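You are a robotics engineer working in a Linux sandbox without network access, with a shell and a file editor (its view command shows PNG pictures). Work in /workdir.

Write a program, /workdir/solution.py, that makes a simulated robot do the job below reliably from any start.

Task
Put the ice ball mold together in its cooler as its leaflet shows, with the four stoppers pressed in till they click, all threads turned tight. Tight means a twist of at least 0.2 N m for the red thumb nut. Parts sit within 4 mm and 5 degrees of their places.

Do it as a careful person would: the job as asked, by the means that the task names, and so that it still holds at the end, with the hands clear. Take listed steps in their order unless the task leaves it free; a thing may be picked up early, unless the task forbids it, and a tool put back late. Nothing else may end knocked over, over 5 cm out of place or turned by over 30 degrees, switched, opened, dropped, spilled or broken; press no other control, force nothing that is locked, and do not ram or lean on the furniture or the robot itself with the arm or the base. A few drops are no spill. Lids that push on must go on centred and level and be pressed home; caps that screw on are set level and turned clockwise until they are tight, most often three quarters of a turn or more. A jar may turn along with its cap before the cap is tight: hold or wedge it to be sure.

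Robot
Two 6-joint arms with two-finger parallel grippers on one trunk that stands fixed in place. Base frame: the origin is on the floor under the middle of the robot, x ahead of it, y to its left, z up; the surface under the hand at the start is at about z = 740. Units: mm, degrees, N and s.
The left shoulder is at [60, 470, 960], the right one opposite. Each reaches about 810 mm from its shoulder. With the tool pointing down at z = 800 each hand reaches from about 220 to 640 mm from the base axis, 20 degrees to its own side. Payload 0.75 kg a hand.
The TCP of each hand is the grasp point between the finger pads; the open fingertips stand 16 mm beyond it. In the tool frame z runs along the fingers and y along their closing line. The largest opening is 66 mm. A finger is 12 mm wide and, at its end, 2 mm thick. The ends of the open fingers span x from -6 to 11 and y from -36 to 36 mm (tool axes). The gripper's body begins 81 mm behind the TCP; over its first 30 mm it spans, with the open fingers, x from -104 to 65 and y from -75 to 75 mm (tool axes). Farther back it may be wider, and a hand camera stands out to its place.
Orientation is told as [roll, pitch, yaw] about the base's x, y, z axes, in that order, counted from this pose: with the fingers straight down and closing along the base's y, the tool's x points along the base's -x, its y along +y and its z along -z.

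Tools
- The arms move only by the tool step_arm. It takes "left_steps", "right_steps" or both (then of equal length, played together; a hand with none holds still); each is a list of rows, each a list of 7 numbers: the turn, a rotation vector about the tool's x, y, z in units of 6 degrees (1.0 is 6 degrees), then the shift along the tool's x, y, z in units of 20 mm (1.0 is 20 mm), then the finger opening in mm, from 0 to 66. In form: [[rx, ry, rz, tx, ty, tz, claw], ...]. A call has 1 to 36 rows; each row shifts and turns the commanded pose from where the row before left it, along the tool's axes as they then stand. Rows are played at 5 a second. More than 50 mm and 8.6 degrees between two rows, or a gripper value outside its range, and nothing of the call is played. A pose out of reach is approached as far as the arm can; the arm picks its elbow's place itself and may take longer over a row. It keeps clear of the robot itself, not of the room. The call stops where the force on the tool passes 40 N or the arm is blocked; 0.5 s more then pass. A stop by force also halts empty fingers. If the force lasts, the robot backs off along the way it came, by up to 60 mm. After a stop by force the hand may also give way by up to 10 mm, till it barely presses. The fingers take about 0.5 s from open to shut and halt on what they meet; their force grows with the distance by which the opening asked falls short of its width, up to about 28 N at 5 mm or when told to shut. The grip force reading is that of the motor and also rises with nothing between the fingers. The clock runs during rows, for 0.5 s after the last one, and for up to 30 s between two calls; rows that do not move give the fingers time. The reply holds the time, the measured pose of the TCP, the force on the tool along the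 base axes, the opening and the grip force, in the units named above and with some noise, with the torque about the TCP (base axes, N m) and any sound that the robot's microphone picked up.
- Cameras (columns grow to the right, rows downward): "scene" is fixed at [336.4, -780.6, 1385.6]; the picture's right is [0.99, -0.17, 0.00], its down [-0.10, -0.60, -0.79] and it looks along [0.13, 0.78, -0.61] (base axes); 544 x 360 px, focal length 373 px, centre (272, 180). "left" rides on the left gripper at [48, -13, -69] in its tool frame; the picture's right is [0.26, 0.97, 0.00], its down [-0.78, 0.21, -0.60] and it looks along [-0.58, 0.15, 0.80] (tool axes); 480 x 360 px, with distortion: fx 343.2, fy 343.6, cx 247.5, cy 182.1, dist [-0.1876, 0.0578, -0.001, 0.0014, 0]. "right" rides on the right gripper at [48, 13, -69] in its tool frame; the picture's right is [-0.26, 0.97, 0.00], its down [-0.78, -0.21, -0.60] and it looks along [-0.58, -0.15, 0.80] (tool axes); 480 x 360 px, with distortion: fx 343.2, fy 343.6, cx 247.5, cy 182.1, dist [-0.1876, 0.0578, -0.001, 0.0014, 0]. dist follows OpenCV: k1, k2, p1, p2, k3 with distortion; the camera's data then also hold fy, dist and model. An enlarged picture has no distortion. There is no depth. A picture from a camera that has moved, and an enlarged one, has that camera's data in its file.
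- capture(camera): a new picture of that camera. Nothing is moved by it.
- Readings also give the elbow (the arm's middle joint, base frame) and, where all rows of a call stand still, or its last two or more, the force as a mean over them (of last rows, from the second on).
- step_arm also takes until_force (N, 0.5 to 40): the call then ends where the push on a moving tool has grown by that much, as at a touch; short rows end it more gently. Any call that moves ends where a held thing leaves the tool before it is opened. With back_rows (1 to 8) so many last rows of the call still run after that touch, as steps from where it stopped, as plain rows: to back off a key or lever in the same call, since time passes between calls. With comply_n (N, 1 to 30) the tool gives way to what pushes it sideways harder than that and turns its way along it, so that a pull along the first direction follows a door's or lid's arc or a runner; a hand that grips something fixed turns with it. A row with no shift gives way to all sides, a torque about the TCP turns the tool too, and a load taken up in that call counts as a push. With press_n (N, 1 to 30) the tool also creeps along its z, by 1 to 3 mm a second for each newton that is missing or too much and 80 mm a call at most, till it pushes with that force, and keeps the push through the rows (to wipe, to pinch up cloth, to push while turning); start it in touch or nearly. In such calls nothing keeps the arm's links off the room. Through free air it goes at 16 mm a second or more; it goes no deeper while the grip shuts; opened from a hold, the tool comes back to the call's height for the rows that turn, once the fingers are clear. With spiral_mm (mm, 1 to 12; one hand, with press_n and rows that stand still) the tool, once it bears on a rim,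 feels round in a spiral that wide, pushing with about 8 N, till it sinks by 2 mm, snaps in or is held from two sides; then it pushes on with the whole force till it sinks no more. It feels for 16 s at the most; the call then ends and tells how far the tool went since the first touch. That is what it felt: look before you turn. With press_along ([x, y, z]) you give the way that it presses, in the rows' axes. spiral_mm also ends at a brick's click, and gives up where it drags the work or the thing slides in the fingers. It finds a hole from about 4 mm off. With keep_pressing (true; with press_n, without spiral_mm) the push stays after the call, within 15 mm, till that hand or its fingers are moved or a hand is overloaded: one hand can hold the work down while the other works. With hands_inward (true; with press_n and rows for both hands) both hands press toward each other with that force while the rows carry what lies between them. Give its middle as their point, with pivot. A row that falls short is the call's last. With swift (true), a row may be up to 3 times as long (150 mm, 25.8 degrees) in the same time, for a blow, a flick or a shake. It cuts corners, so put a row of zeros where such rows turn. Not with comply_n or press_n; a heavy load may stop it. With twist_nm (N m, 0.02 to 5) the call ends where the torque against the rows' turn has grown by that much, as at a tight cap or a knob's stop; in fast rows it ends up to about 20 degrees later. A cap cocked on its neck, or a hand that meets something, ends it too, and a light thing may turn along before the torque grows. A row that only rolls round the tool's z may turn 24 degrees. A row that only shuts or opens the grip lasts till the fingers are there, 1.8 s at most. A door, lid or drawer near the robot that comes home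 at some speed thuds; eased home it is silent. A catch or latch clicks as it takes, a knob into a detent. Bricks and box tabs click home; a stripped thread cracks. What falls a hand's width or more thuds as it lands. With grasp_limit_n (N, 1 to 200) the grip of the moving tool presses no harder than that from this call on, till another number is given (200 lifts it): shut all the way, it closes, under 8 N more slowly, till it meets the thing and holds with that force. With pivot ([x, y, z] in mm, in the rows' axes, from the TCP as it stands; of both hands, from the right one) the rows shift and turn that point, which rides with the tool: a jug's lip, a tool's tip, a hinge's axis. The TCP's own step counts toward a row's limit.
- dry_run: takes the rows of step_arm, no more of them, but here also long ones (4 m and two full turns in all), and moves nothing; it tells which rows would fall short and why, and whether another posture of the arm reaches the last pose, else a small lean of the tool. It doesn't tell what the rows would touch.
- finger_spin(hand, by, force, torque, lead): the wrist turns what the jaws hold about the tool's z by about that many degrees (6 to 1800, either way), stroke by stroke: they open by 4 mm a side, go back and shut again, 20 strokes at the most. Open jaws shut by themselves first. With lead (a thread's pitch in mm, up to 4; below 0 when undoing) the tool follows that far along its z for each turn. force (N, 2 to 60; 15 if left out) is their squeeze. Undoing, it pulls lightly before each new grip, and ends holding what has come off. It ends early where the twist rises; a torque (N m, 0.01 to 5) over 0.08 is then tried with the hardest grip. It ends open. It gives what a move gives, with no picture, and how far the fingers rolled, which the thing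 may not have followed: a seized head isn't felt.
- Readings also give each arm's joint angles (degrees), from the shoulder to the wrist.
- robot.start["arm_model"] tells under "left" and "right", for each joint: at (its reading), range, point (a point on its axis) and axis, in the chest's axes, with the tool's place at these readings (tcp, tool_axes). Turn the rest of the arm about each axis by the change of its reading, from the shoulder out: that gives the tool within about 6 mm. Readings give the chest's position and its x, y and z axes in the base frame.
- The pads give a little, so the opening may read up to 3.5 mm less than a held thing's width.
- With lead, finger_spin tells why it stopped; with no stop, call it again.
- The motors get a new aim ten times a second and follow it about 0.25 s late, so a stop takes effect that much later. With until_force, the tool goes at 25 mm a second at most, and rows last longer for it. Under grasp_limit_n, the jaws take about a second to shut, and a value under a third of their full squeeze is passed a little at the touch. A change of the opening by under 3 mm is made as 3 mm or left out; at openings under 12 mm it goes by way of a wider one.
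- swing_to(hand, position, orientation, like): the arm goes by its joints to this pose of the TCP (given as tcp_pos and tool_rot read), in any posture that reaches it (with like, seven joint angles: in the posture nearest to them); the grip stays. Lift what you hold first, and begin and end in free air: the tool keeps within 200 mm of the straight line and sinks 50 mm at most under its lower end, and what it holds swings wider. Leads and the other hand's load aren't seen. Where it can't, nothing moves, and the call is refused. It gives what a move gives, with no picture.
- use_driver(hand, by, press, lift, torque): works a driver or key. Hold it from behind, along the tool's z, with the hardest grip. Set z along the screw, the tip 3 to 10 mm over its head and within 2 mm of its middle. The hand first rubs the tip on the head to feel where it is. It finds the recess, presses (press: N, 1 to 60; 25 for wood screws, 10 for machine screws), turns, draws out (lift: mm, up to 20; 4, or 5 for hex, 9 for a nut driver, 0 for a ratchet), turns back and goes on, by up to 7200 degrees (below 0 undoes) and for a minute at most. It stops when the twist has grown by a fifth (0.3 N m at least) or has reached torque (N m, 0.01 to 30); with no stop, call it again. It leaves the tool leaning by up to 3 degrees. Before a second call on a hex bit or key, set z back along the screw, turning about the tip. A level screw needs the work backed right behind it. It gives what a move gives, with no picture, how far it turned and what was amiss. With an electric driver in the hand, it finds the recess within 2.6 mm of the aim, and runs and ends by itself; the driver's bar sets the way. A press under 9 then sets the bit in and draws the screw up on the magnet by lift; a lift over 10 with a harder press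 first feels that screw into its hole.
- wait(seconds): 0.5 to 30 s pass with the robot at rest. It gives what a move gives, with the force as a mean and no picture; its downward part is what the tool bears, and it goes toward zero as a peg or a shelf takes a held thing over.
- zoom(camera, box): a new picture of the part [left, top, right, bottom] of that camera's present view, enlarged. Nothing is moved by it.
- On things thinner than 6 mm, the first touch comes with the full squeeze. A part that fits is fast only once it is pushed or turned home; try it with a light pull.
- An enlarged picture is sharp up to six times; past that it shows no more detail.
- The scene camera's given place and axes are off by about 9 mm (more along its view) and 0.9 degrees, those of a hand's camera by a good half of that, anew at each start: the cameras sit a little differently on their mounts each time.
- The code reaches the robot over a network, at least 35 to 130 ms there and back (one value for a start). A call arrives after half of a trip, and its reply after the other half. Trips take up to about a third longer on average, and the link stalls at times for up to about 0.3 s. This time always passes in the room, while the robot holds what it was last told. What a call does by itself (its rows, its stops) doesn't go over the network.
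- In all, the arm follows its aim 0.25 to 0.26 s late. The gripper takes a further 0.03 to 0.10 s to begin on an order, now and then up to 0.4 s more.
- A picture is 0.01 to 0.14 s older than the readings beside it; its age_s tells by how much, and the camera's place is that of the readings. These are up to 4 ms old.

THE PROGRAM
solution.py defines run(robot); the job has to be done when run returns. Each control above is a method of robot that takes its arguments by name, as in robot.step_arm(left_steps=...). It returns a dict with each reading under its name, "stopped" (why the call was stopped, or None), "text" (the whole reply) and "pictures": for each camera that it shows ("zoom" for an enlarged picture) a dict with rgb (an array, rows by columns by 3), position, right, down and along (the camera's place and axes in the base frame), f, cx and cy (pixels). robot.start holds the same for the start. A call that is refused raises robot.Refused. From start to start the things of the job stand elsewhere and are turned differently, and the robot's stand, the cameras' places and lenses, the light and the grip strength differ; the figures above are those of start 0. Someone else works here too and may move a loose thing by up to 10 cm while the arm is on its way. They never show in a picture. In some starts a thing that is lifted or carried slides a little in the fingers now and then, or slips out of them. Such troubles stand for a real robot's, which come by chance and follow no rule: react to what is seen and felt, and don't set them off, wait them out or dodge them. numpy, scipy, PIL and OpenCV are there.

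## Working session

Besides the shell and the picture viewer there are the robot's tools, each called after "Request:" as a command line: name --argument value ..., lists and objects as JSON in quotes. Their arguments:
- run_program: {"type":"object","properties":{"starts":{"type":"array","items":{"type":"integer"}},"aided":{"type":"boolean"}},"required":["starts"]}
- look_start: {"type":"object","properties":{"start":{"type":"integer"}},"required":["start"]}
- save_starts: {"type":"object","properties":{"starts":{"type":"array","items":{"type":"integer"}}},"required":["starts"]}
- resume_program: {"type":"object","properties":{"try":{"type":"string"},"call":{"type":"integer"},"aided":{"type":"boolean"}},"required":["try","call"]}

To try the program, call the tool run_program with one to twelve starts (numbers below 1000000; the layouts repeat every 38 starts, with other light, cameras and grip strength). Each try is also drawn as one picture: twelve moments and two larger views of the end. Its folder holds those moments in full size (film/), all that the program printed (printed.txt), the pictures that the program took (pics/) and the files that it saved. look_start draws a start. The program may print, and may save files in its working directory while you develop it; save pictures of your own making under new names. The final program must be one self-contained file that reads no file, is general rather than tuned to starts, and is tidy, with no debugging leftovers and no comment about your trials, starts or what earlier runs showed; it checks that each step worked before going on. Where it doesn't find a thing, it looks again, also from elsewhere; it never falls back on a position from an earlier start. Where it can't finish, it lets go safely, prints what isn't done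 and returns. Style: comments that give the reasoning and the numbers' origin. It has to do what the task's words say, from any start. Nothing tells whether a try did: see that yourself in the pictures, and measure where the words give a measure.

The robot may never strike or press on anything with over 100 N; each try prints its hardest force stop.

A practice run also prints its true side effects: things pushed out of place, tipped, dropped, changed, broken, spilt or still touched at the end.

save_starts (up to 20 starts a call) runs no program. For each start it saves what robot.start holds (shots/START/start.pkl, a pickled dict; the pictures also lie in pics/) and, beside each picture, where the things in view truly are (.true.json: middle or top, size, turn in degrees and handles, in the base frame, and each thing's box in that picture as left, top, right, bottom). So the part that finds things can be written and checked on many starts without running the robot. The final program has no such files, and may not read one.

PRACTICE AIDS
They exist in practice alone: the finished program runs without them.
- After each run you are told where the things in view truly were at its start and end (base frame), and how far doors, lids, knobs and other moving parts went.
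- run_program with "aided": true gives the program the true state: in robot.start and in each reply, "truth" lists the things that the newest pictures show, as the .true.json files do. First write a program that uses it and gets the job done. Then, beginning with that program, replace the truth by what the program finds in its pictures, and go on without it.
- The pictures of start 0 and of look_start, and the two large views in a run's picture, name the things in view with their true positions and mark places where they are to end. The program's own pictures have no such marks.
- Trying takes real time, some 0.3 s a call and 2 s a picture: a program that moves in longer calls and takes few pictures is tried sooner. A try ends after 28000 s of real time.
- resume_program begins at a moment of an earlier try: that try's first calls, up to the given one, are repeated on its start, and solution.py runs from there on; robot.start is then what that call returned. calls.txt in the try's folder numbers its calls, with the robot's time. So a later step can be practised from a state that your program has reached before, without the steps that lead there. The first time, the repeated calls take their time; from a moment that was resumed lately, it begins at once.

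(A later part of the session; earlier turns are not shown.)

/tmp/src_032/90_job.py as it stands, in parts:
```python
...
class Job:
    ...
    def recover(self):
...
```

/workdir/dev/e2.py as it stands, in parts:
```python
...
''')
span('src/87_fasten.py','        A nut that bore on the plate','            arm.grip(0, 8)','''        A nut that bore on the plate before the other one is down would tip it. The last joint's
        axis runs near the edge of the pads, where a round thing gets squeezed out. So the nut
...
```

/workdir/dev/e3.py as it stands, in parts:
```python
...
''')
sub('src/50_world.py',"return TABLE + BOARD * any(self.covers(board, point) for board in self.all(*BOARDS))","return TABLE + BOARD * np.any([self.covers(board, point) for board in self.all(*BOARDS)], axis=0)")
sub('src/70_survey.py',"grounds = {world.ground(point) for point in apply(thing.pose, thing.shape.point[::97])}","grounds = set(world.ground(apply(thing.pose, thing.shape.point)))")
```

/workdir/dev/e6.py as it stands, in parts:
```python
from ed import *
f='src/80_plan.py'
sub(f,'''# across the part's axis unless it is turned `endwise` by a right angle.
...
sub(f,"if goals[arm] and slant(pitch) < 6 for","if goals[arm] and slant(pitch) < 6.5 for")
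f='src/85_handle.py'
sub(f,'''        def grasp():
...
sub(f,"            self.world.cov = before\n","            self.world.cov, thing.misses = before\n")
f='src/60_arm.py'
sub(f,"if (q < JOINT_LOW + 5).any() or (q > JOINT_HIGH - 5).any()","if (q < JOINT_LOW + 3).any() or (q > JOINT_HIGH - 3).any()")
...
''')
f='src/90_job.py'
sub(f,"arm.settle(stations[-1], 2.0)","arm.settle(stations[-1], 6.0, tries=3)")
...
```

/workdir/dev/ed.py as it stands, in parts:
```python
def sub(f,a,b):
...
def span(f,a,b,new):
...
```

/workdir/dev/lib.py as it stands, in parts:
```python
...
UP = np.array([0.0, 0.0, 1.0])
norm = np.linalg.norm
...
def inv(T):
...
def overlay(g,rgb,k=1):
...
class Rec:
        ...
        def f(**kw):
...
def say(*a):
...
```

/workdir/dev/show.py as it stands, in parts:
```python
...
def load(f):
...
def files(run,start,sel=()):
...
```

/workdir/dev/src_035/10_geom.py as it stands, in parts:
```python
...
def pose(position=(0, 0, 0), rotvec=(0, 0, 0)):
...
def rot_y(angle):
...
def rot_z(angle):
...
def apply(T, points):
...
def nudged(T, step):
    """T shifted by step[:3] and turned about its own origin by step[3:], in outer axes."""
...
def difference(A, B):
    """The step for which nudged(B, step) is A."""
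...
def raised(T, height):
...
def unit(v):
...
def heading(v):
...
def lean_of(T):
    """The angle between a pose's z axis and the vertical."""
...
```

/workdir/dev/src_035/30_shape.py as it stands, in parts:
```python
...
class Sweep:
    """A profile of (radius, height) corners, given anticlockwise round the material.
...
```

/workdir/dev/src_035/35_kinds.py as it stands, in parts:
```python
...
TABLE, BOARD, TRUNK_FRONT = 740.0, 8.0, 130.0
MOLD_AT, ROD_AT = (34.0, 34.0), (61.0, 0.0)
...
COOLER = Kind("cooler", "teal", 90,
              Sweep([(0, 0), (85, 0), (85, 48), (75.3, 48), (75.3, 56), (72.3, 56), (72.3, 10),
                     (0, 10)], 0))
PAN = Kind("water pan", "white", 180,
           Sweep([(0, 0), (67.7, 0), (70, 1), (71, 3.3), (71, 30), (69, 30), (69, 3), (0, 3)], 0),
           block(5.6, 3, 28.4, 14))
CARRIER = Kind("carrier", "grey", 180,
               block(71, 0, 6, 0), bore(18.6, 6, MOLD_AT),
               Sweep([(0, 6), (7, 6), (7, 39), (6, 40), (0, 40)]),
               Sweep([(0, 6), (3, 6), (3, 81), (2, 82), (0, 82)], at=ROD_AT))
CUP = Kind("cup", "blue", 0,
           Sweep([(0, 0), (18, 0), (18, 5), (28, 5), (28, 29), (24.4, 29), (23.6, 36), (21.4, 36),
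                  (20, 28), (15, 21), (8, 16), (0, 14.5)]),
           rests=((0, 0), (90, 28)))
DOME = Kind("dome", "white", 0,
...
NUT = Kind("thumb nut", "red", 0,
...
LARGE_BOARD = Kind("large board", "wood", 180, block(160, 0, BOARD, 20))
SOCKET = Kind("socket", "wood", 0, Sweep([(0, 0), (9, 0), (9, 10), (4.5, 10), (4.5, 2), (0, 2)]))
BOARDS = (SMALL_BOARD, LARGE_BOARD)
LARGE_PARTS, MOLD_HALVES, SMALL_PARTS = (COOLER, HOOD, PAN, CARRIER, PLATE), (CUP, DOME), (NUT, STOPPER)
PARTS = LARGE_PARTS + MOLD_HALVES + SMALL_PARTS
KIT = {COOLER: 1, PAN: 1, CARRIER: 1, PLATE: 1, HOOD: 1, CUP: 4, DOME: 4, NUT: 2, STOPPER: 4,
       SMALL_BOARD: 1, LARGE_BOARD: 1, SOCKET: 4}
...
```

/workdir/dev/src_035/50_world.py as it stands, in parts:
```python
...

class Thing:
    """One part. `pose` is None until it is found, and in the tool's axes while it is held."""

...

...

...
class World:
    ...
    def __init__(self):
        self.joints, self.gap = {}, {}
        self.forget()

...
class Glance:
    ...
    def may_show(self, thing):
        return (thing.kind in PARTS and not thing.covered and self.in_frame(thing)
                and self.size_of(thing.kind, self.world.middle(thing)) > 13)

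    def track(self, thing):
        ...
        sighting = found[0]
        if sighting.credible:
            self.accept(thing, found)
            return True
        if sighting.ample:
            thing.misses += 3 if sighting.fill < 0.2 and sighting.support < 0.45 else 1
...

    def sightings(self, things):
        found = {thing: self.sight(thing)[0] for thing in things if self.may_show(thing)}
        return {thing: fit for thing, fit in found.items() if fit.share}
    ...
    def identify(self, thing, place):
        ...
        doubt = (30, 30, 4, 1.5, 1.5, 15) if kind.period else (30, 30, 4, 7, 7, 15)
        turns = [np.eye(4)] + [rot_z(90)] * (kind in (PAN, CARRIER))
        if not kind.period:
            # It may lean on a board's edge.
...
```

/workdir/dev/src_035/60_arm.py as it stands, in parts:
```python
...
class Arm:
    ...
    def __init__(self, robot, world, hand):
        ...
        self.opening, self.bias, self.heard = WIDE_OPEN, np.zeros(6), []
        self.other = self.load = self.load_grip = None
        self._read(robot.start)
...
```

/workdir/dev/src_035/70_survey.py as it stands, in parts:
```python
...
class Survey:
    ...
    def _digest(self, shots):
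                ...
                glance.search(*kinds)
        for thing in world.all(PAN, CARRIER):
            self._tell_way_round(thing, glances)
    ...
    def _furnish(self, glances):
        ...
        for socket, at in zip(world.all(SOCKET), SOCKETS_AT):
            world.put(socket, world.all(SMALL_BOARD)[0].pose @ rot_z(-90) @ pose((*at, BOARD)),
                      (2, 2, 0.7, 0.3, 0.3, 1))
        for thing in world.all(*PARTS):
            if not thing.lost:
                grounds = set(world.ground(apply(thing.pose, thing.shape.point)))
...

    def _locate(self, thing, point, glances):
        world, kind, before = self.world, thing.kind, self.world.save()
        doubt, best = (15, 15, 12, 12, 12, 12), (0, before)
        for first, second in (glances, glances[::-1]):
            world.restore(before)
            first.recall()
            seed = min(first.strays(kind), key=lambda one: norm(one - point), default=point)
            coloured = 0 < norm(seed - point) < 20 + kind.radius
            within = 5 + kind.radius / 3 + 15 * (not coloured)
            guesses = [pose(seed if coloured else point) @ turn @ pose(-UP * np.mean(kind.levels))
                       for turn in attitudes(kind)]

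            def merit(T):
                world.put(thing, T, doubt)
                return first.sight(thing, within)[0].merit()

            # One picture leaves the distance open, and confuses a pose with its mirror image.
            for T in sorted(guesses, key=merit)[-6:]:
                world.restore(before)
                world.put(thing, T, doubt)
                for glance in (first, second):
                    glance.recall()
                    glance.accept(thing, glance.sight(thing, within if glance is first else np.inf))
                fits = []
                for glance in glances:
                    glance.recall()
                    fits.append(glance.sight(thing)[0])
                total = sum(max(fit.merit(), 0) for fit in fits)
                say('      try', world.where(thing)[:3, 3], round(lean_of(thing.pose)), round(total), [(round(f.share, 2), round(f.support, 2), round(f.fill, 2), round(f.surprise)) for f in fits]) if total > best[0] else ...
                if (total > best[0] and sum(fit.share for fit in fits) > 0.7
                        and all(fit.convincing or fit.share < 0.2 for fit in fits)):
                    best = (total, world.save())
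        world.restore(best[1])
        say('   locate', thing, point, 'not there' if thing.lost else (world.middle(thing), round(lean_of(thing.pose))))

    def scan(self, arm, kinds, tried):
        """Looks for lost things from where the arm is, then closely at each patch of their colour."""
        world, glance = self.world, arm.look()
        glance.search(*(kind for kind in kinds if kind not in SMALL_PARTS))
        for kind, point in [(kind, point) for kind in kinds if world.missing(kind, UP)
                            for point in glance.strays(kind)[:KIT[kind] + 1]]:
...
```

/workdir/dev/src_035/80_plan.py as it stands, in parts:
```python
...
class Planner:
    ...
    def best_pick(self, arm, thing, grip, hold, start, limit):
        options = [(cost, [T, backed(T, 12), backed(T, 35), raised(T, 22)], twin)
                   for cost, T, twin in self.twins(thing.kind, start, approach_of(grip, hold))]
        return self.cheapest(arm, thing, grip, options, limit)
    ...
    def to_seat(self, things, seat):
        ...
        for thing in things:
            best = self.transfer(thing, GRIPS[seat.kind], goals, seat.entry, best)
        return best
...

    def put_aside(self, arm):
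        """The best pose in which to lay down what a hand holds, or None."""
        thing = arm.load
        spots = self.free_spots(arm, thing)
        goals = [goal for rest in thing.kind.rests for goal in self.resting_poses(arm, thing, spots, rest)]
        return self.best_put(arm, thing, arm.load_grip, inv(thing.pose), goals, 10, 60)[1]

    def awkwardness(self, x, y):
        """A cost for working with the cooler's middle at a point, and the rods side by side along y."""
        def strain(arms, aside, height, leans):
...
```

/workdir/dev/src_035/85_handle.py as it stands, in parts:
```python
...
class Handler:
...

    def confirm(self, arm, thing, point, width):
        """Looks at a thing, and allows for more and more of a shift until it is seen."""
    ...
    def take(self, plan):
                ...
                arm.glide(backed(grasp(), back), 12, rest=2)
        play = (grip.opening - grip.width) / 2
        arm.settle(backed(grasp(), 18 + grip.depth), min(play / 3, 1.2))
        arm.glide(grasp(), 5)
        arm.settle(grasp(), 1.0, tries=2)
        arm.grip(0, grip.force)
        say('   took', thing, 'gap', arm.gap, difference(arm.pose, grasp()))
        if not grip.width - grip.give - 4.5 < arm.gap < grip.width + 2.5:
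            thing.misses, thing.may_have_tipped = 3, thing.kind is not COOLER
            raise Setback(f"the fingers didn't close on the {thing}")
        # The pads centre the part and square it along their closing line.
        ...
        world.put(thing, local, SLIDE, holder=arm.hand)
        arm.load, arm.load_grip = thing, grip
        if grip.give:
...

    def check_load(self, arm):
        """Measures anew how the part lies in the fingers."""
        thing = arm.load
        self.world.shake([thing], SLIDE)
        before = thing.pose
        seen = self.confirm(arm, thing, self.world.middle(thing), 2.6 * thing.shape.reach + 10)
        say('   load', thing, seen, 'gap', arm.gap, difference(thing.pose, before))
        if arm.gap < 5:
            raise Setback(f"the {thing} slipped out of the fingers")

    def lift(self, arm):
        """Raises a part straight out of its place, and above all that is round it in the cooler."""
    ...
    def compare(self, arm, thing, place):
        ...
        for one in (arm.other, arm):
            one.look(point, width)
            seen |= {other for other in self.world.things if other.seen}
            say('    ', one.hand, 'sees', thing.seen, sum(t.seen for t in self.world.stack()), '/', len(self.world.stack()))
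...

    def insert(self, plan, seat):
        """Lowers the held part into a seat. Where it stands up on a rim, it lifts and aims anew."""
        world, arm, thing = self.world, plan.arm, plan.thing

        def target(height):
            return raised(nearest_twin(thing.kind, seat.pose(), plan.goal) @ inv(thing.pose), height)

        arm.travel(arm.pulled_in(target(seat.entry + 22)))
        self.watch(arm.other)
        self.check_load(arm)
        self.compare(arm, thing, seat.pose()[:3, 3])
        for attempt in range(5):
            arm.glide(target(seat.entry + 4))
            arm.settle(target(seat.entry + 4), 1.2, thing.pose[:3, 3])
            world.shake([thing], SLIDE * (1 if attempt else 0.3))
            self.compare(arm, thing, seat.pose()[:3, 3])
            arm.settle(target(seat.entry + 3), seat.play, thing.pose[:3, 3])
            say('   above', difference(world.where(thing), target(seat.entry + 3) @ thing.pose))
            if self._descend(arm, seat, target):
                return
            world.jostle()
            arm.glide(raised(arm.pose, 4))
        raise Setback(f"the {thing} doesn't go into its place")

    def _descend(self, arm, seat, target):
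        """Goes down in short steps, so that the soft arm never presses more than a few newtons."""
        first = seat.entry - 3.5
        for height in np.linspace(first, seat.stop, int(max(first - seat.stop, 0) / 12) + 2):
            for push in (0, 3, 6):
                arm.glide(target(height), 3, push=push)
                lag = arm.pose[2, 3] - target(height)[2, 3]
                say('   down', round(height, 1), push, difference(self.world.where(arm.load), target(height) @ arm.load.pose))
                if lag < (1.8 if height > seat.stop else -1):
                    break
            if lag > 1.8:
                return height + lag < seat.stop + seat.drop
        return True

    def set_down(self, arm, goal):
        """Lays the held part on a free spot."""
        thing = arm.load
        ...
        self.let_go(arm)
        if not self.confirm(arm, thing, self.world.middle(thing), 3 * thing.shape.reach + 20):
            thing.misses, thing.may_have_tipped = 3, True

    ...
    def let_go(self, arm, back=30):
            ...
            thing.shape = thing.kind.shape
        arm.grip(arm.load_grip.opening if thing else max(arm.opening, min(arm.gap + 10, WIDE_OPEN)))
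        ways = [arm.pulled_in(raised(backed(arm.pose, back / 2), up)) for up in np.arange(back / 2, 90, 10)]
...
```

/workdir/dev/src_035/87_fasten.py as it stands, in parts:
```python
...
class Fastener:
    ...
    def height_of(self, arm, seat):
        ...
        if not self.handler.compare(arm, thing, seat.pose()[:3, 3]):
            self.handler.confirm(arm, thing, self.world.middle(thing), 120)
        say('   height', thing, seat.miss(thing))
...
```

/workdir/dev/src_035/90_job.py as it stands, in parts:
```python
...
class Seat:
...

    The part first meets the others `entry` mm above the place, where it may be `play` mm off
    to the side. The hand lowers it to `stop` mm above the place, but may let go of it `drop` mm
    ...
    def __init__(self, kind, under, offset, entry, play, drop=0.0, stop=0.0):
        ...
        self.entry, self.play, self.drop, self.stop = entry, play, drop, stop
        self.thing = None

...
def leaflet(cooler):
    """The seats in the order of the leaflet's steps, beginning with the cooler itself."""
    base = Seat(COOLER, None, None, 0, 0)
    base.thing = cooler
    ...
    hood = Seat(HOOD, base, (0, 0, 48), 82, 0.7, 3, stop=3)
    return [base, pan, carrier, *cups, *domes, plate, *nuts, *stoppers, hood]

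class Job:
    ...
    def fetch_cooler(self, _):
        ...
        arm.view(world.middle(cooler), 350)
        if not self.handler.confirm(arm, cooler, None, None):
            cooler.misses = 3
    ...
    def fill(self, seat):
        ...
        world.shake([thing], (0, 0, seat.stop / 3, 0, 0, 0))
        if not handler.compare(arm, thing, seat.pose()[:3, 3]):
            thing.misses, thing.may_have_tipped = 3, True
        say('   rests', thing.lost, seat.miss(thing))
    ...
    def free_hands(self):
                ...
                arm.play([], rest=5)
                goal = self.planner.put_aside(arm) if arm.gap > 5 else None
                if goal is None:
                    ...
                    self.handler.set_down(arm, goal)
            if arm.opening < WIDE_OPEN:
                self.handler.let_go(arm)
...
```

View /workdir/dev/v/a.png

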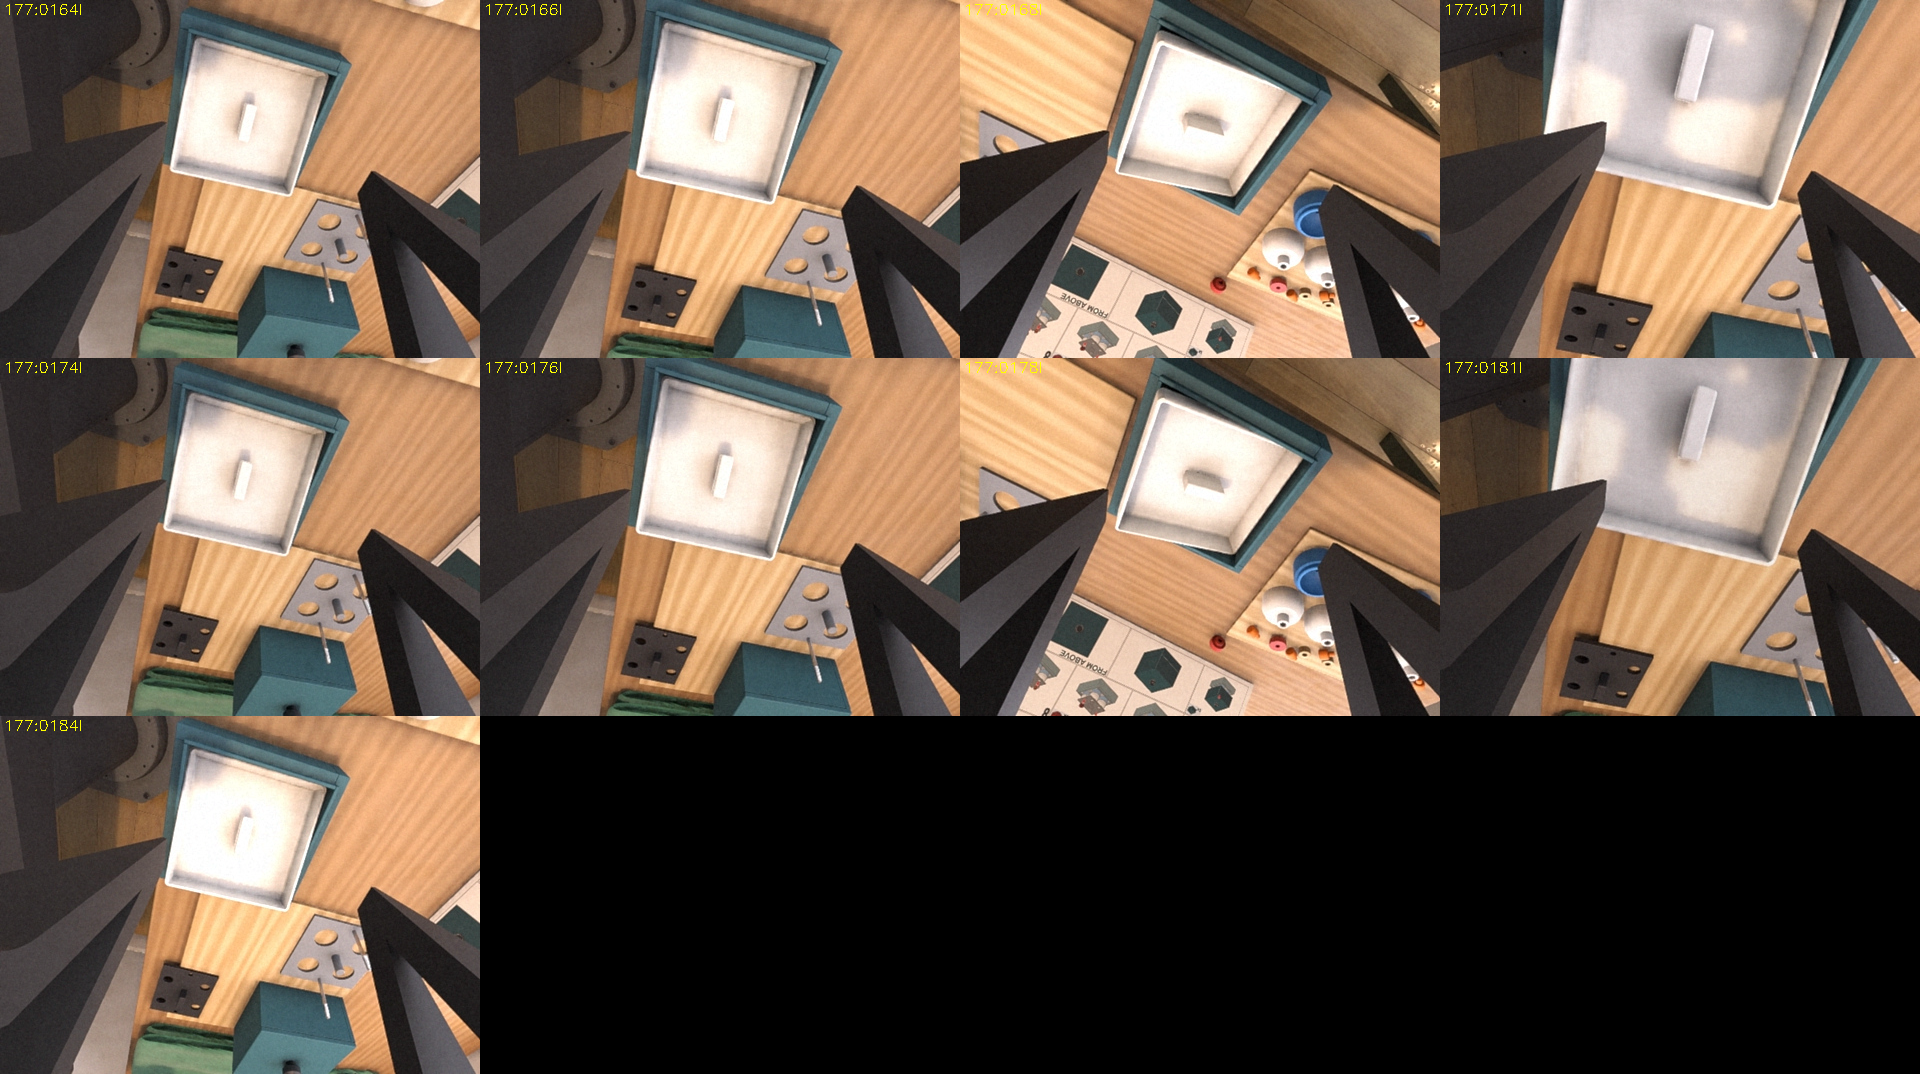

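```bash
cd /workdir/dev && export OMP_NUM_THREADS=1; cat > t27.py <<'E'
# t27.py RUN START a b KIND : tracks the lost thing in two pictures, then _locate on them
from show import *
r,s,a,b,kind=sys.argv[1:6]; kind=globals()[kind]
(w0,h,p0),(w,h,p1)=[load(f) for f in files(r,s,[a,b])]
j1=dict(w.joints); w.joints=dict(w0.joints); g0=Glance(w,h,p0); w.joints=j1; g1=Glance(w,h,p1)
t=w.missing(kind,UP) or w.all(kind)[0]; t.misses=3
for g in (g0,g1):
    g.recall(); f=g.sight(t)[0]; print('track',f.credible,f.searched,np.array([f.share,f.extent,f.support,f.fill,f.surprise]),g.strays(kind))
g0.recall(); pt=min(g0.strays(kind),key=lambda q:norm(q-t.pose[:3,3]),default=w.middle(t)); t0=time.time()
Survey(w,None)._locate(t,pt,[g0,g1]); print(time.time()-t0,t.lost,w.middle(t),lean_of(t.pose),w.room_from_things(apply(t.pose,t.shape.point),[t],20))
ims=[]
for g,p in ((g0,p0),(g1,p1)): g.recall(); ims.append(overlay(g,p['rgb'],2))
sheet(ims,2)
E
python t27.py 35 177 166 168 PAN v=1 | grep -v "miss "; python t27.py 35 177 176 178 PAN v=1 | grep -v "miss "
```

```text
track False True [  0.75 666.72   0.48   0.67   8.57] [array([386.59,  98.74, 763.35])]
track False True [  0.59 386.51   0.51   0.89   0.54] [array([393.52, 100.01, 763.35])]
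      try [385.84 100.33 775.29] 25 2158 [(np.float64(0.72), np.float64(0.55), np.float64(0.96), 2), (np.float64(0.74), np.float64(0.37), np.float64(0.62), 2)]
      try [382.64  98.04 779.06] 32 2238 [(np.float64(0.89), np.float64(0.44), np.float64(0.88), 2), (np.float64(0.85), np.float64(0.4), np.float64(0.78), 2)]
      try [383.25 103.96 779.55] 12 2375 [(np.float64(0.91), np.float64(0.54), np.float64(0.74), 1), (np.float64(0.84), np.float64(0.6), np.float64(0.47), 5)]
      try [383.18 103.69 778.58] 12 2415 [(np.float64(0.9), np.float64(0.57), np.float64(0.74), 1), (np.float64(0.83), np.float64(0.6), np.float64(0.52), 6)]
      try [382.86 101.57 778.88] 23 2468 [(np.float64(0.78), np.float64(0.53), np.float64(0.87), 3), (np.float64(0.83), np.float64(0.6), np.float64(0.8), 1)]
      try [385.9   98.67 772.41] 23 2662 [(np.float64(0.78), np.float64(0.82), np.float64(0.97), 2), (np.float64(0.83), np.float64(0.8), np.float64(0.9), 1)]
   locate water pan [386.59  98.74 763.35] (array([385.29, 104.51, 786.21]), 23)
4.096863746643066 False [385.29 104.51 786.21] 23.0491148755993 -5.25
track True False [  0.57 388.73   0.51   0.93   3.09] [array([386.43,  98.52, 763.35])]
track True False [  0.54 374.09   0.57   0.87   2.12] [array([393.73, 100.42, 763.35])]
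      try [385.3  101.59 774.15] 15 2377 [(np.float64(0.79), np.float64(0.72), np.float64(0.91), 3), (np.float64(0.72), np.float64(0.41), np.float64(0.74), 2)]
      try [382.86 103.81 778.93] 12 2342 [(np.float64(0.91), np.float64(0.55), np.float64(0.75), 1), (np.float64(0.88), np.float64(0.56), np.float64(0.54), 4)]
      try [382.26  97.97 779.24] 32 2260 [(np.float64(0.8), np.float64(0.5), np.float64(0.9), 2), (np.float64(0.86), np.float64(0.38), np.float64(0.74), 5)]
      try [382.71 103.22 777.14] 12 2389 [(np.float64(0.86), np.float64(0.59), np.float64(0.75), 1), (np.float64(0.79), np.float64(0.47), np.float64(0.52), 2)]
      try [382.04 103.3  780.17] 22 2480 [(np.float64(0.83), np.float64(0.54), np.float64(0.78), 1), (np.float64(0.8), np.float64(0.61), np.float64(0.81), 5)]
      try [385.83  98.68 772.37] 23 2709 [(np.float64(0.78), np.float64(0.83), np.float64(0.97), 3), (np.float64(0.8), np.float64(0.82), np.float64(0.91), 1)]
   locate water pan [386.43  98.52 763.35] (array([385.29, 104.42, 786.21]), 23)
4.20695686340332 False [385.29 104.42 786.21] 22.62393083183829 -5.25
```

View /workdir/dev/v/a.png

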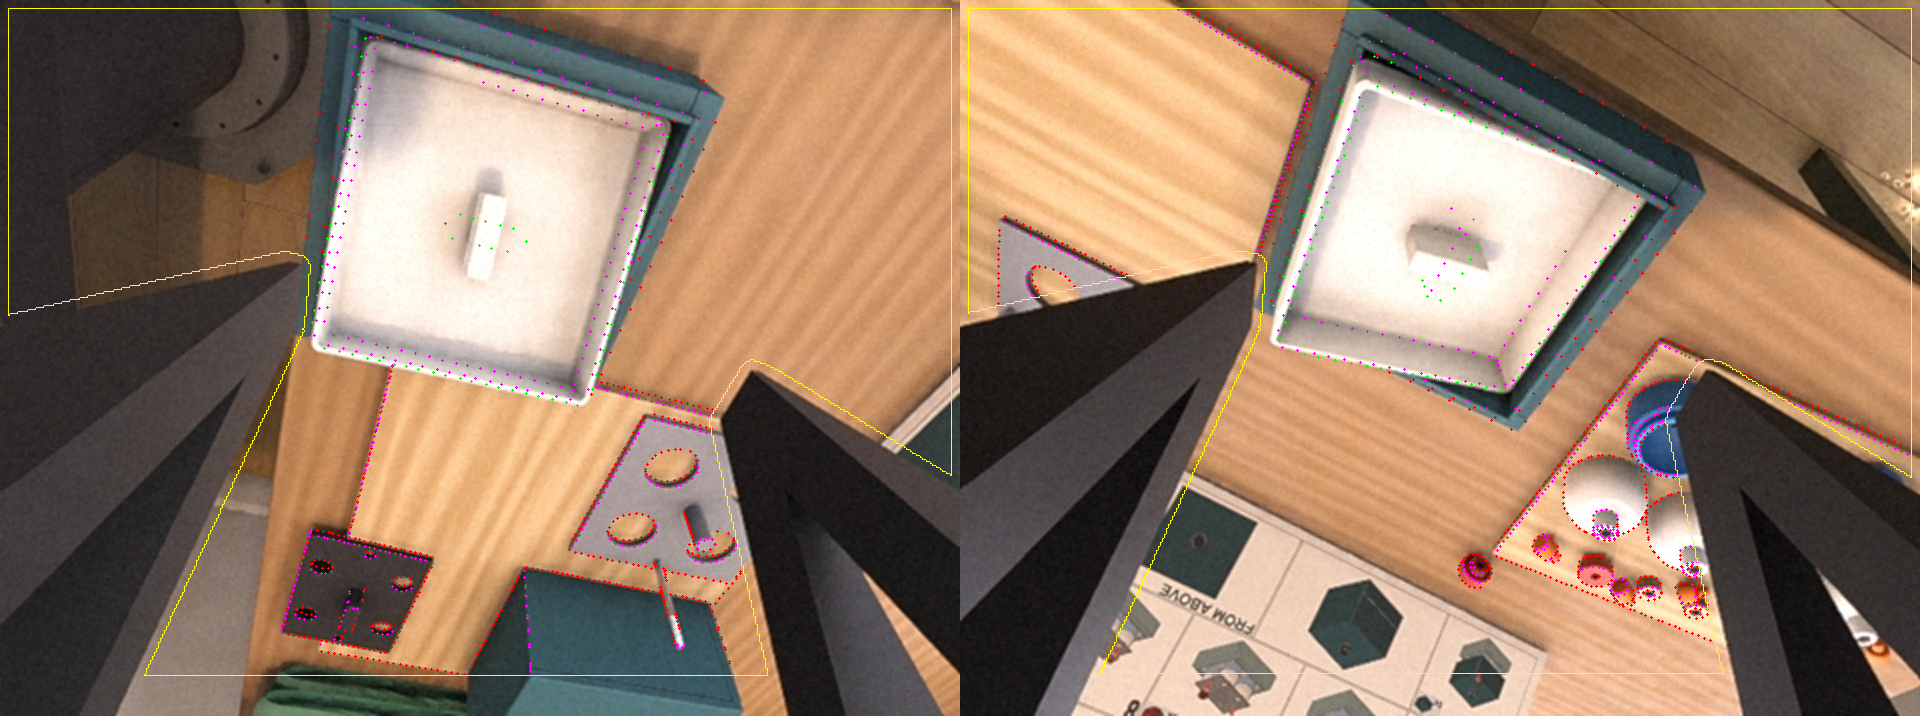

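```bash
cd /workdir/runs/035_start177; ls; ls film | tail -4; grep -l "water pan" -r . --include=*.json --include=*.txt | head
```

```text
calls.txt
ck
film
film.png
g
log.txt
moves.pkl
pics
printed.txt
solution.py
08_265s.png
09_329s.png
10_390s.png
11_470s.png
./log.txt
./printed.txt
```

```bash
cd /workdir/dev && export OMP_NUM_THREADS=1; cat > e1.py <<'E'
from ed import *
sub('src/35_kinds.py','Sweep([(0, 0), (9, 0), (9, 10), (4.5, 10), (4.5, 2), (0, 2)])','Sweep([(4.2, 0), (9, 0), (9, 12), (4.2, 12), (4.2, 0.1)])')
span('src/70_survey.py','    def _locate(self','    def scan(','''    def _locate(self, thing, point, glances):
        world, kind, before = self.world, thing.kind, self.world.save()
        doubt = np.array([15, 15, 12, 12, 12, 12])

        def fit(T, doubt, glances, within=np.inf):
            """The merit of the pose that both pictures make of a guess, that pose, and the world then."""
            world.restore(before)
            world.put(thing, T, doubt)
            for glance, reach in zip(glances, (within, np.inf)):
                glance.recall()
                glance.accept(thing, glance.sight(thing, reach))
            fits = []
            for glance in glances:
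                glance.recall()
                fits.append(glance.sight(thing)[0])
            sure = sum(one.share for one in fits) > 0.7 and all(one.convincing or one.share < 0.2 for one in fits)
            say('      try', world.where(thing)[:3, 3], round(lean_of(thing.pose)), round(heading(thing.pose[:, 0])), round(sum(max(one.merit(), 0) for one in fits)), np.array([(f.share, f.support, f.fill) for f in fits]).ravel()) if sure else None
            return sum(max(one.merit(), 0) for one in fits), thing.pose, world.save() if sure else before

        results = []
        for first, second in (glances, glances[::-1]):
            world.restore(before)
            first.recall()
            seed = min(first.strays(kind), key=lambda one: norm(one - point), default=point)
            coloured = 0 < norm(seed - point) < 20 + kind.radius
            within = 5 + kind.radius / 3 + 15 * (not coloured)
            guesses = [pose(seed if coloured else point) @ turn @ pose(-UP * np.mean(kind.levels))
                       for turn in attitudes(kind)]

            def merit(T):
                world.put(thing, T, doubt)
                return first.sight(thing, within)[0].merit()

            # One picture leaves the distance open, and confuses a pose with its mirror image.
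            results += [fit(T, doubt, (first, second), within) for T in sorted(guesses, key=merit)[-6:]]
        # The best one may still lie on the wrong one of two close edges, or be a quarter turn off.
        for _ in range(2):
            T = max(results, key=lambda one: one[0])[1]
            results += [fit(nudged(T, step) @ turn, doubt / 3, glances)
                        for step in 3 * np.vstack([np.eye(6), -np.eye(6)]) for turn in look_alikes(kind)]
        world.restore(max(results, key=lambda one: one[0] * (one[2] is not before))[2])
        say('   locate', thing, point, 'not there' if thing.lost else (world.middle(thing), round(lean_of(thing.pose))))

''')
sub('src/70_survey.py','''            world.put(socket, world.all(SMALL_BOARD)[0].pose @ rot_z(-90) @ pose((*at, BOARD)),
                      (2, 2, 0.7, 0.3, 0.3, 1))
''','''            world.put(socket, world.all(SMALL_BOARD)[0].pose @ rot_z(-90) @ pose((*at, BOARD)),
                      (1, 1, 0.5, 0.3, 0.3, 1))
        world.shake(world.all(SOCKET), (3, 3, 1, 0, 0, 1))
''')
sub('src/50_world.py','''        turns = [np.eye(4)] + [rot_z(90)] * (kind in (PAN, CARRIER))
''','''        turns = look_alikes(kind)
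''')
sub('src/50_world.py','''class Thing:
''','''def look_alikes(kind):
    """The turns that leave a kind's outline much the same, although it then lies differently."""
    return [np.eye(4)] + [rot_z(90)] * (kind in SQUARE_PARTS)


class Thing:
''')
sub('src/35_kinds.py','''PARTS = LARGE_PARTS + MOLD_HALVES + SMALL_PARTS
''','''PARTS, SQUARE_PARTS = LARGE_PARTS + MOLD_HALVES + SMALL_PARTS, (PAN, CARRIER)
''')
sub('src/70_survey.py','world.all(PAN, CARRIER)','world.all(*SQUARE_PARTS)')
sub('src/50_world.py','''        return (thing.kind in PARTS and not thing.covered and self.in_frame(thing)
                and self.size_of(thing.kind, self.world.middle(thing)) > 13)
''','''        """Wood on wood takes more pixels to be made out."""
        return (thing.kind not in BOARDS and not thing.covered and self.in_frame(thing)
                and self.size_of(thing.kind, self.world.middle(thing)) > (25 if thing.kind is SOCKET else 13))
''')
sub('src/50_world.py','''        if sighting.credible:
            self.accept(thing, found)
            return True
''','''        if sighting.credible and (not thing.lost or (sighting.ample and sighting.support > 0.7)):
            self.accept(thing, found)
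            return True
''')
sub('src/50_world.py','''    def sightings(self, things):
''','''    def recover(self, thing):
        """Allows for more and more of a shift, and for a swing about the pads, to see a thing again."""
        world, before = self.world, self.world.save()
        group = world.stack() if thing.kind is COOLER else [thing]
        swings = [(angle, 1.5) for angle in (7, -7, 14, -14, 21, -21) if thing.holder]
        best = (-np.inf, before)
        for angle, scale in [(0, 2), (0, 5)] + swings:
            thing.pose, thing.misses = pose(PADS) @ rot_y(angle) @ pose(-PADS) @ thing.pose, 0
            world.shake(group, scale * (SLIDE if thing.holder else 2 * NUDGE))
            if self.track(thing):
                fit = self.sight(thing)[0]
                if fit.support > best[0] + 0.05 and (not angle or (fit.ample and fit.convincing)):
                    best = (fit.support, world.save())
            world.restore(before)
            self.recall()
        world.restore(best[1])
        self.recall()
        say('   recover', thing, thing.seen, best[0], difference(thing.pose, before[3][world.things.index(thing)]['pose']))
        return thing.seen

    def sightings(self, things):
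''')
span('src/85_handle.py','    def confirm(','        play = (grip.opening','''    def confirm(self, arm, thing):
        """Looks at a thing; tells whether it is about where it was."""
        glance = arm.look(self.world.middle(thing), 3 * thing.shape.reach + 15)
        return thing.seen or glance.recover(thing)

    def take(self, plan):
        """Closes a hand on a thing, checking on the way that nobody has moved it."""
        world, arm, thing, grip = self.world, plan.arm, plan.thing, plan.grip
        approach = approach_of(grip, plan.hold)

        def grasp():
            return nearest_twin(thing.kind, thing.pose, plan.start) @ approach

        def still_there():
            return self.confirm(arm, thing) and norm(difference(grasp(), plan.start @ approach)) < 12

        far = arm.pulled_in(backed(grasp(), 60 + thing.kind.radius))
        arm.opening = WIDE_OPEN
        arm.travel(far)
        there = still_there()
        if there:
            arm.opening = float(grip.opening)
            arm.glide(backed(grasp(), 22 + grip.depth), 12, rest=2)
            there = still_there()
            # From close by, too little of a large part's outline may show to be sure of it.
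            if not thing.seen and thing.kind in LARGE_PARTS:
                arm.glide(far, 20, rest=2)
                there = still_there()
        if not there:
            thing.misses = 0 if thing.seen else 3
            raise Setback(f"the {thing} isn't where it was")
        arm.glide(backed(grasp(), 18 + grip.depth), 12)
''')
sub('src/85_handle.py','''        arm.settle(grasp(), 1.0, tries=2)
        arm.grip(0, grip.force)
''','''        if arm.pose[2, 3] > grasp()[2, 3] + 3:
            arm.glide(grasp(), 3, push=3)
        if arm.pose[2, 3] > grasp()[2, 3] + 3:
            world.failed_grasps.append(grasp())
            raise Setback(f"the fingers don't get down beside the {thing}")
        arm.settle(grasp(), 1.0, tries=2)
        arm.grip(0, grip.force)
''')
sub('src/85_handle.py','''            thing.misses, thing.may_have_tipped = 3, thing.kind is not COOLER
''','''            world.failed_grasps.append(grasp())
            thing.misses, thing.may_have_tipped = 3, thing.kind is not COOLER
''')
sub('src/50_world.py','''        self.joints, self.gap = {}, {}
''','''        self.joints, self.gap, self.failed_grasps = {}, {}, []
''')
sub('src/80_plan.py','''        options = [(cost, [T, backed(T, 12), backed(T, 35), raised(T, 22)], twin)
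''','''        """A grasp much like one that has failed costs more, so that another gets its turn."""
        options = [(cost + sum(3 * (norm(difference(T, U)) < 14) for U in self.world.failed_grasps),
                    [T, backed(T, 12), backed(T, 35), raised(T, 22)], twin)
''')
sub('src/60_arm.py','self.load = self.load_grip = None','self.load = self.plan = None')
sub('src/85_handle.py','arm.load, arm.load_grip = thing, grip','arm.load, arm.plan = thing, plan')
sub('src/85_handle.py','arm.load_grip.opening','arm.plan.grip.opening')
span('src/80_plan.py','    def put_aside(','    def awkwardness','''    def put_aside(self, arm):
        """The best pose in which to lay down what a hand holds: on a free spot, or else where it was."""
        thing, plan = arm.load, arm.plan
        spots = self.free_spots(arm, thing)
        goals = [goal for rest in thing.kind.rests for goal in self.resting_poses(arm, thing, spots, rest)]
        goal = self.best_put(arm, thing, plan.grip, inv(thing.pose), goals, 10, 60)[1]
        return plan.start @ plan.hold @ thing.pose if goal is None else goal

''')
span('src/85_handle.py','    def check_load(','    def lift(','''    def check_load(self, arm):
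        """Measures anew how the part lies in the fingers."""
        if arm.gap > 5:
            self.world.shake([arm.load], SLIDE)
            self.confirm(arm, arm.load)
            say('   load', arm.load, arm.load.seen, 'gap', arm.gap, difference(arm.load.pose, inv(arm.plan.hold)))
            arm.play([], rest=1)
        if arm.gap < 5:
            raise Setback(f"the {arm.load} slipped out of the fingers")

''')
sub('src/85_handle.py','''            one.look(point, width)
''','''            glance = one.look(point, width)
            if thing.holder and thing.misses and thing not in seen:
                glance.recover(thing)
''')
span('src/85_handle.py','    def insert(','    def set_down(','''    def insert(self, plan, seat):
        """Lowers the held part into a seat. Where it stands up on a rim, it lifts and aims anew."""
        world, arm, thing = self.world, plan.arm, plan.thing

        def target(height):
            return raised(nearest_twin(thing.kind, seat.pose(), plan.goal) @ inv(thing.pose), height)

        arm.travel(arm.pulled_in(target(seat.rims[0] + 22)))
        self.watch(arm.other)
        self.check_load(arm)
        self.compare(arm, thing, seat.pose()[:3, 3])
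        for rim, bottom in zip(seat.rims, [rim + 4 for rim in seat.rims[1:]] + [seat.stop]):
            for attempt in range(5):
                arm.glide(target(rim + 4))
                arm.settle(target(rim + 4), 1.2, thing.pose[:3, 3])
                world.shake([thing], SLIDE * (1 if attempt else 0.3))
                self.compare(arm, thing, seat.pose()[:3, 3])
                if arm.gap < 5:
                    raise Setback(f"the {thing} slipped out of the fingers")
                arm.settle(target(rim + 3), seat.play, thing.pose[:3, 3])
                say('   above', difference(world.where(thing), target(rim + 3) @ thing.pose))
                top, aside = self._corner_first(arm, target, rim) if seat.kind in SQUARE_PARTS else (rim - 3.5, 0 * UP)
                if self._descend(arm, target, top, bottom, aside, seat.stop) < bottom + seat.drop:
                    break
                world.jostle()
                arm.glide(raised(arm.pose, 4))
            else:
                raise Setback(f"the {thing} doesn't go into its place")

    def _corner_first(self, arm, target, rim):
        """Dips one corner of a square part into the cooler, nudges it against both walls there,
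        and levels it. That finds the opening from 4 mm off, where a level part has 1.3 mm.

        Returns the height that the part then has, and its shift toward that corner.
        """
        def dipped(corner, height, shift, tilt):
            T = target(height) @ arm.load.pose
            low = pose(arm.load.kind.radius * corner)
            return (T @ pose(shift * corner) @ low @ pose(rotvec=tilt * unit(np.cross(UP, corner)))
                    @ inv(arm.load.pose @ low))

        corner = min((np.array([x, y, 0.0]) for x, y in product((1, -1), repeat=2)),
                     key=lambda one: arm.strain(dipped(one, rim + 3, -2.5, 7)))
        arm.glide(dipped(corner, rim + 3, -2.5, 7), 5)
        arm.settle(dipped(corner, rim + 3, -2.5, 7), 1.0, arm.load.pose[:3, 3])
        for shift, tilt in ((-2.5, 7), (2.8, 7), (2.3, 0)):
            arm.glide(dipped(corner, rim - 7.5, shift, tilt), 3)
            say('   corner', corner, difference(arm.pose, dipped(corner, rim - 7.5, shift, tilt)), (target(0) @ arm.load.pose)[:2, :3] @ corner)
        self.world.jostle(2)
        return rim - 11, (target(0) @ arm.load.pose)[:3, :3] @ corner * 1.8

    def _descend(self, arm, target, top, bottom, aside, stop):
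        """Goes down in short steps, so that the soft arm never presses more than a few newtons.

        Returns the height that the part gets to.
        """
        for share in np.linspace(1, 0, int(max(top - bottom, 0) / 12) + 2):
            height = bottom + share * (top - bottom)
            T = pose(share * aside) @ target(height)
            for push in (0, 3, 6):
                arm.glide(T, 3, push=push)
                lag = arm.pose[2, 3] - T[2, 3]
                say('   down', round(height, 1), push, difference(self.world.where(arm.load), T @ arm.load.pose))
                if lag < (1.8 if height > stop else -1):
                    break
            if lag > 1.8:
                break
        return height + lag

''')
sub('src/85_handle.py','''        if not self.confirm(arm, thing, self.world.middle(thing), 3 * thing.shape.reach + 20):
''','''        if not self.confirm(arm, thing):
''')
sub('src/87_fasten.py','self.handler.confirm(arm, thing, self.world.middle(thing), 120)','self.handler.confirm(arm, thing)')
sub('src/90_job.py','self.handler.confirm(arm, cooler, None, None)','self.handler.confirm(arm, cooler)')
sub('src/80_plan.py','seat.entry','seat.rims[0]')
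span('src/90_job.py','    The part first meets','        self.thing = None','''    The part has to get past `rims`, so many mm above the place, where it may be `play` mm off
    to the side. The hand lowers it to `stop` mm above the place, but may let go of it `drop` mm
    before that, since it is past the rims by then.
    """

    def __init__(self, kind, under, offset, rims, play, drop=0.0, stop=0.0):
        self.kind, self.under, self.offset = kind, under, offset
        self.rims, self.play, self.drop, self.stop = rims, play, drop, stop
''')
span('src/90_job.py','    base = Seat(','    return [base','''    base = Seat(COOLER, None, None, [], 0)
    base.thing = cooler
    pan = Seat(PAN, base, (0, 0, 10), [46], 1.2, 12)
    carrier = Seat(CARRIER, base, (0, 0, 40), [16], 1.2, 5)
    cups = [Seat(CUP, carrier, (sx * MOLD_AT[0], sy * MOLD_AT[1], 1), [5], 0.5, 2.8)
            for sx, sy in product((-1, 1), repeat=2)]
    domes = [Seat(DOME, cup, (0, 0, 29), [7], 0.5, 3.3) for cup in cups]
    plate = Seat(PLATE, carrier, (0, 0, 61), [21], 0.5, 5)
    nuts = [Seat(NUT, carrier, (s * ROD_AT[0], 0, 66.4), [15.6], 0.4, 3, stop=9) for s in (1, -1)]
    stoppers = [Seat(STOPPER, dome, (0, 0, 36), [9], 0.4, 2.5, stop=4) for dome in domes]
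    hood = Seat(HOOD, base, (0, 0, 48), [82, 8], 0.6, 3, stop=3)
''')
sub('src/90_job.py','''        if not handler.compare(arm, thing, seat.pose()[:3, 3]):
            thing.misses''','''        if not (handler.compare(arm, thing, seat.pose()[:3, 3])
                or (arm.view(world.middle(thing), 170 + 1.8 * thing.shape.reach) and handler.confirm(arm, thing))):
            thing.misses''')
span('src/90_job.py','''                goal = self.planner.put_aside(arm) if''','            if arm.opening < WIDE_OPEN','''                if arm.gap > 5:
                    self.handler.lift(arm)
                    self.handler.set_down(arm, self.planner.put_aside(arm))
                else:
                    self.handler.give_up_for_lost(arm)
''')
E
python e1.py && sh build.sh xc.py && python t27.py 35 177 166 168 PAN v=1 | grep -v "miss " | sort -k7 -n | tail -12; python t27.py 35 177 176 178 PAN v=1 | grep -v "miss " | tail -30
```

```text
      try [384.62  99.21 774.29] 23 180 2482 [0.81 0.8  0.98 0.85 0.66 0.85]
      try [384.55  99.39 774.73] 22 91 2544 [0.8  0.79 0.97 0.87 0.65 0.82]
      try [384.29  99.55 775.32] 21 92 2545 [0.78 0.74 0.97 0.87 0.64 0.85]
      try [384.68  98.96 773.78] 23 91 2546 [0.78 0.82 0.98 0.85 0.64 0.87]
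      try [385.23  99.56 772.47] 20 2 2550 [0.83 0.67 0.9  0.71 0.89 0.95]
      try [384.64  98.84 773.77] 23 91 2558 [0.79 0.81 0.98 0.85 0.67 0.88]
      try [384.78  98.69 773.51] 23 91 2576 [0.78 0.82 0.98 0.86 0.67 0.88]
      try [385.64  99.46 772.61] 19 92 2614 [0.79 0.62 0.91 0.84 0.87 0.91]
      try [386.26  98.74 773.15] 24 2 2655 [0.78 0.79 0.98 0.84 0.76 0.9 ]
      try [385.9   98.67 772.41] 23 2 2662 [0.78 0.82 0.97 0.83 0.8  0.9 ]
      try [386.35  98.73 773.21] 24 91 2764 [0.78 0.8  0.98 0.84 0.73 0.9 ]
      try [386.33  98.76 773.18] 23 91 2772 [0.78 0.81 0.98 0.84 0.74 0.9 ]
track True False [  0.57 388.73   0.51   0.93   3.09] [array([386.43,  98.52, 763.35])]
track True False [  0.54 374.09   0.57   0.87   2.12] [array([393.73, 100.42, 763.35])]
      try [385.83  98.68 772.37] 23 2 2709 [0.78 0.83 0.97 0.8  0.82 0.91]
      try [385.31  99.68 773.37] 19 2 2559 [0.8  0.62 0.9  0.75 0.84 0.97]
      try [385.57  99.63 773.14] 19 92 2648 [0.8  0.61 0.91 0.77 0.84 0.94]
      try [384.06 100.31 775.59] 23 91 2528 [0.78 0.76 0.97 0.84 0.64 0.85]
      try [385.25 100.79 774.48] 18 3 2541 [0.72 0.78 0.93 0.8  0.68 0.88]
      try [384.56  98.85 773.8 ] 23 91 2631 [0.78 0.85 0.97 0.84 0.62 0.88]
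      try [386.21  98.75 773.65] 23 2 2713 [0.78 0.78 0.98 0.84 0.75 0.89]
      try [386.3   98.72 773.48] 23 91 2815 [0.78 0.8  0.98 0.84 0.75 0.89]
      try [383.18 102.66 778.1 ] 19 -180 2506 [0.77 0.7  0.87 0.79 0.81 0.75]
      try [386.33  98.77 773.7 ] 23 91 2822 [0.78 0.8  0.98 0.83 0.75 0.88]
      try [385.29 100.96 774.77] 18 -177 2552 [0.71 0.8  0.96 0.79 0.65 0.86]
      try [384.49  99.55 774.79] 23 180 2464 [0.79 0.82 0.98 0.87 0.65 0.84]
      try [383.9   98.63 774.89] 25 91 2559 [0.79 0.77 0.98 0.86 0.66 0.87]
      try [383.03  99.04 776.43] 24 -180 2478 [0.72 0.68 0.99 0.86 0.64 0.83]
      try [384.47  99.38 774.77] 23 180 2488 [0.79 0.82 0.98 0.87 0.64 0.84]
   locate water pan [386.43  98.52 763.35] (array([385.93, 104.69, 787.48]), 23)
6.344205141067505 False [385.93 104.69 787.48] 23.324792368140642 -4.25
```

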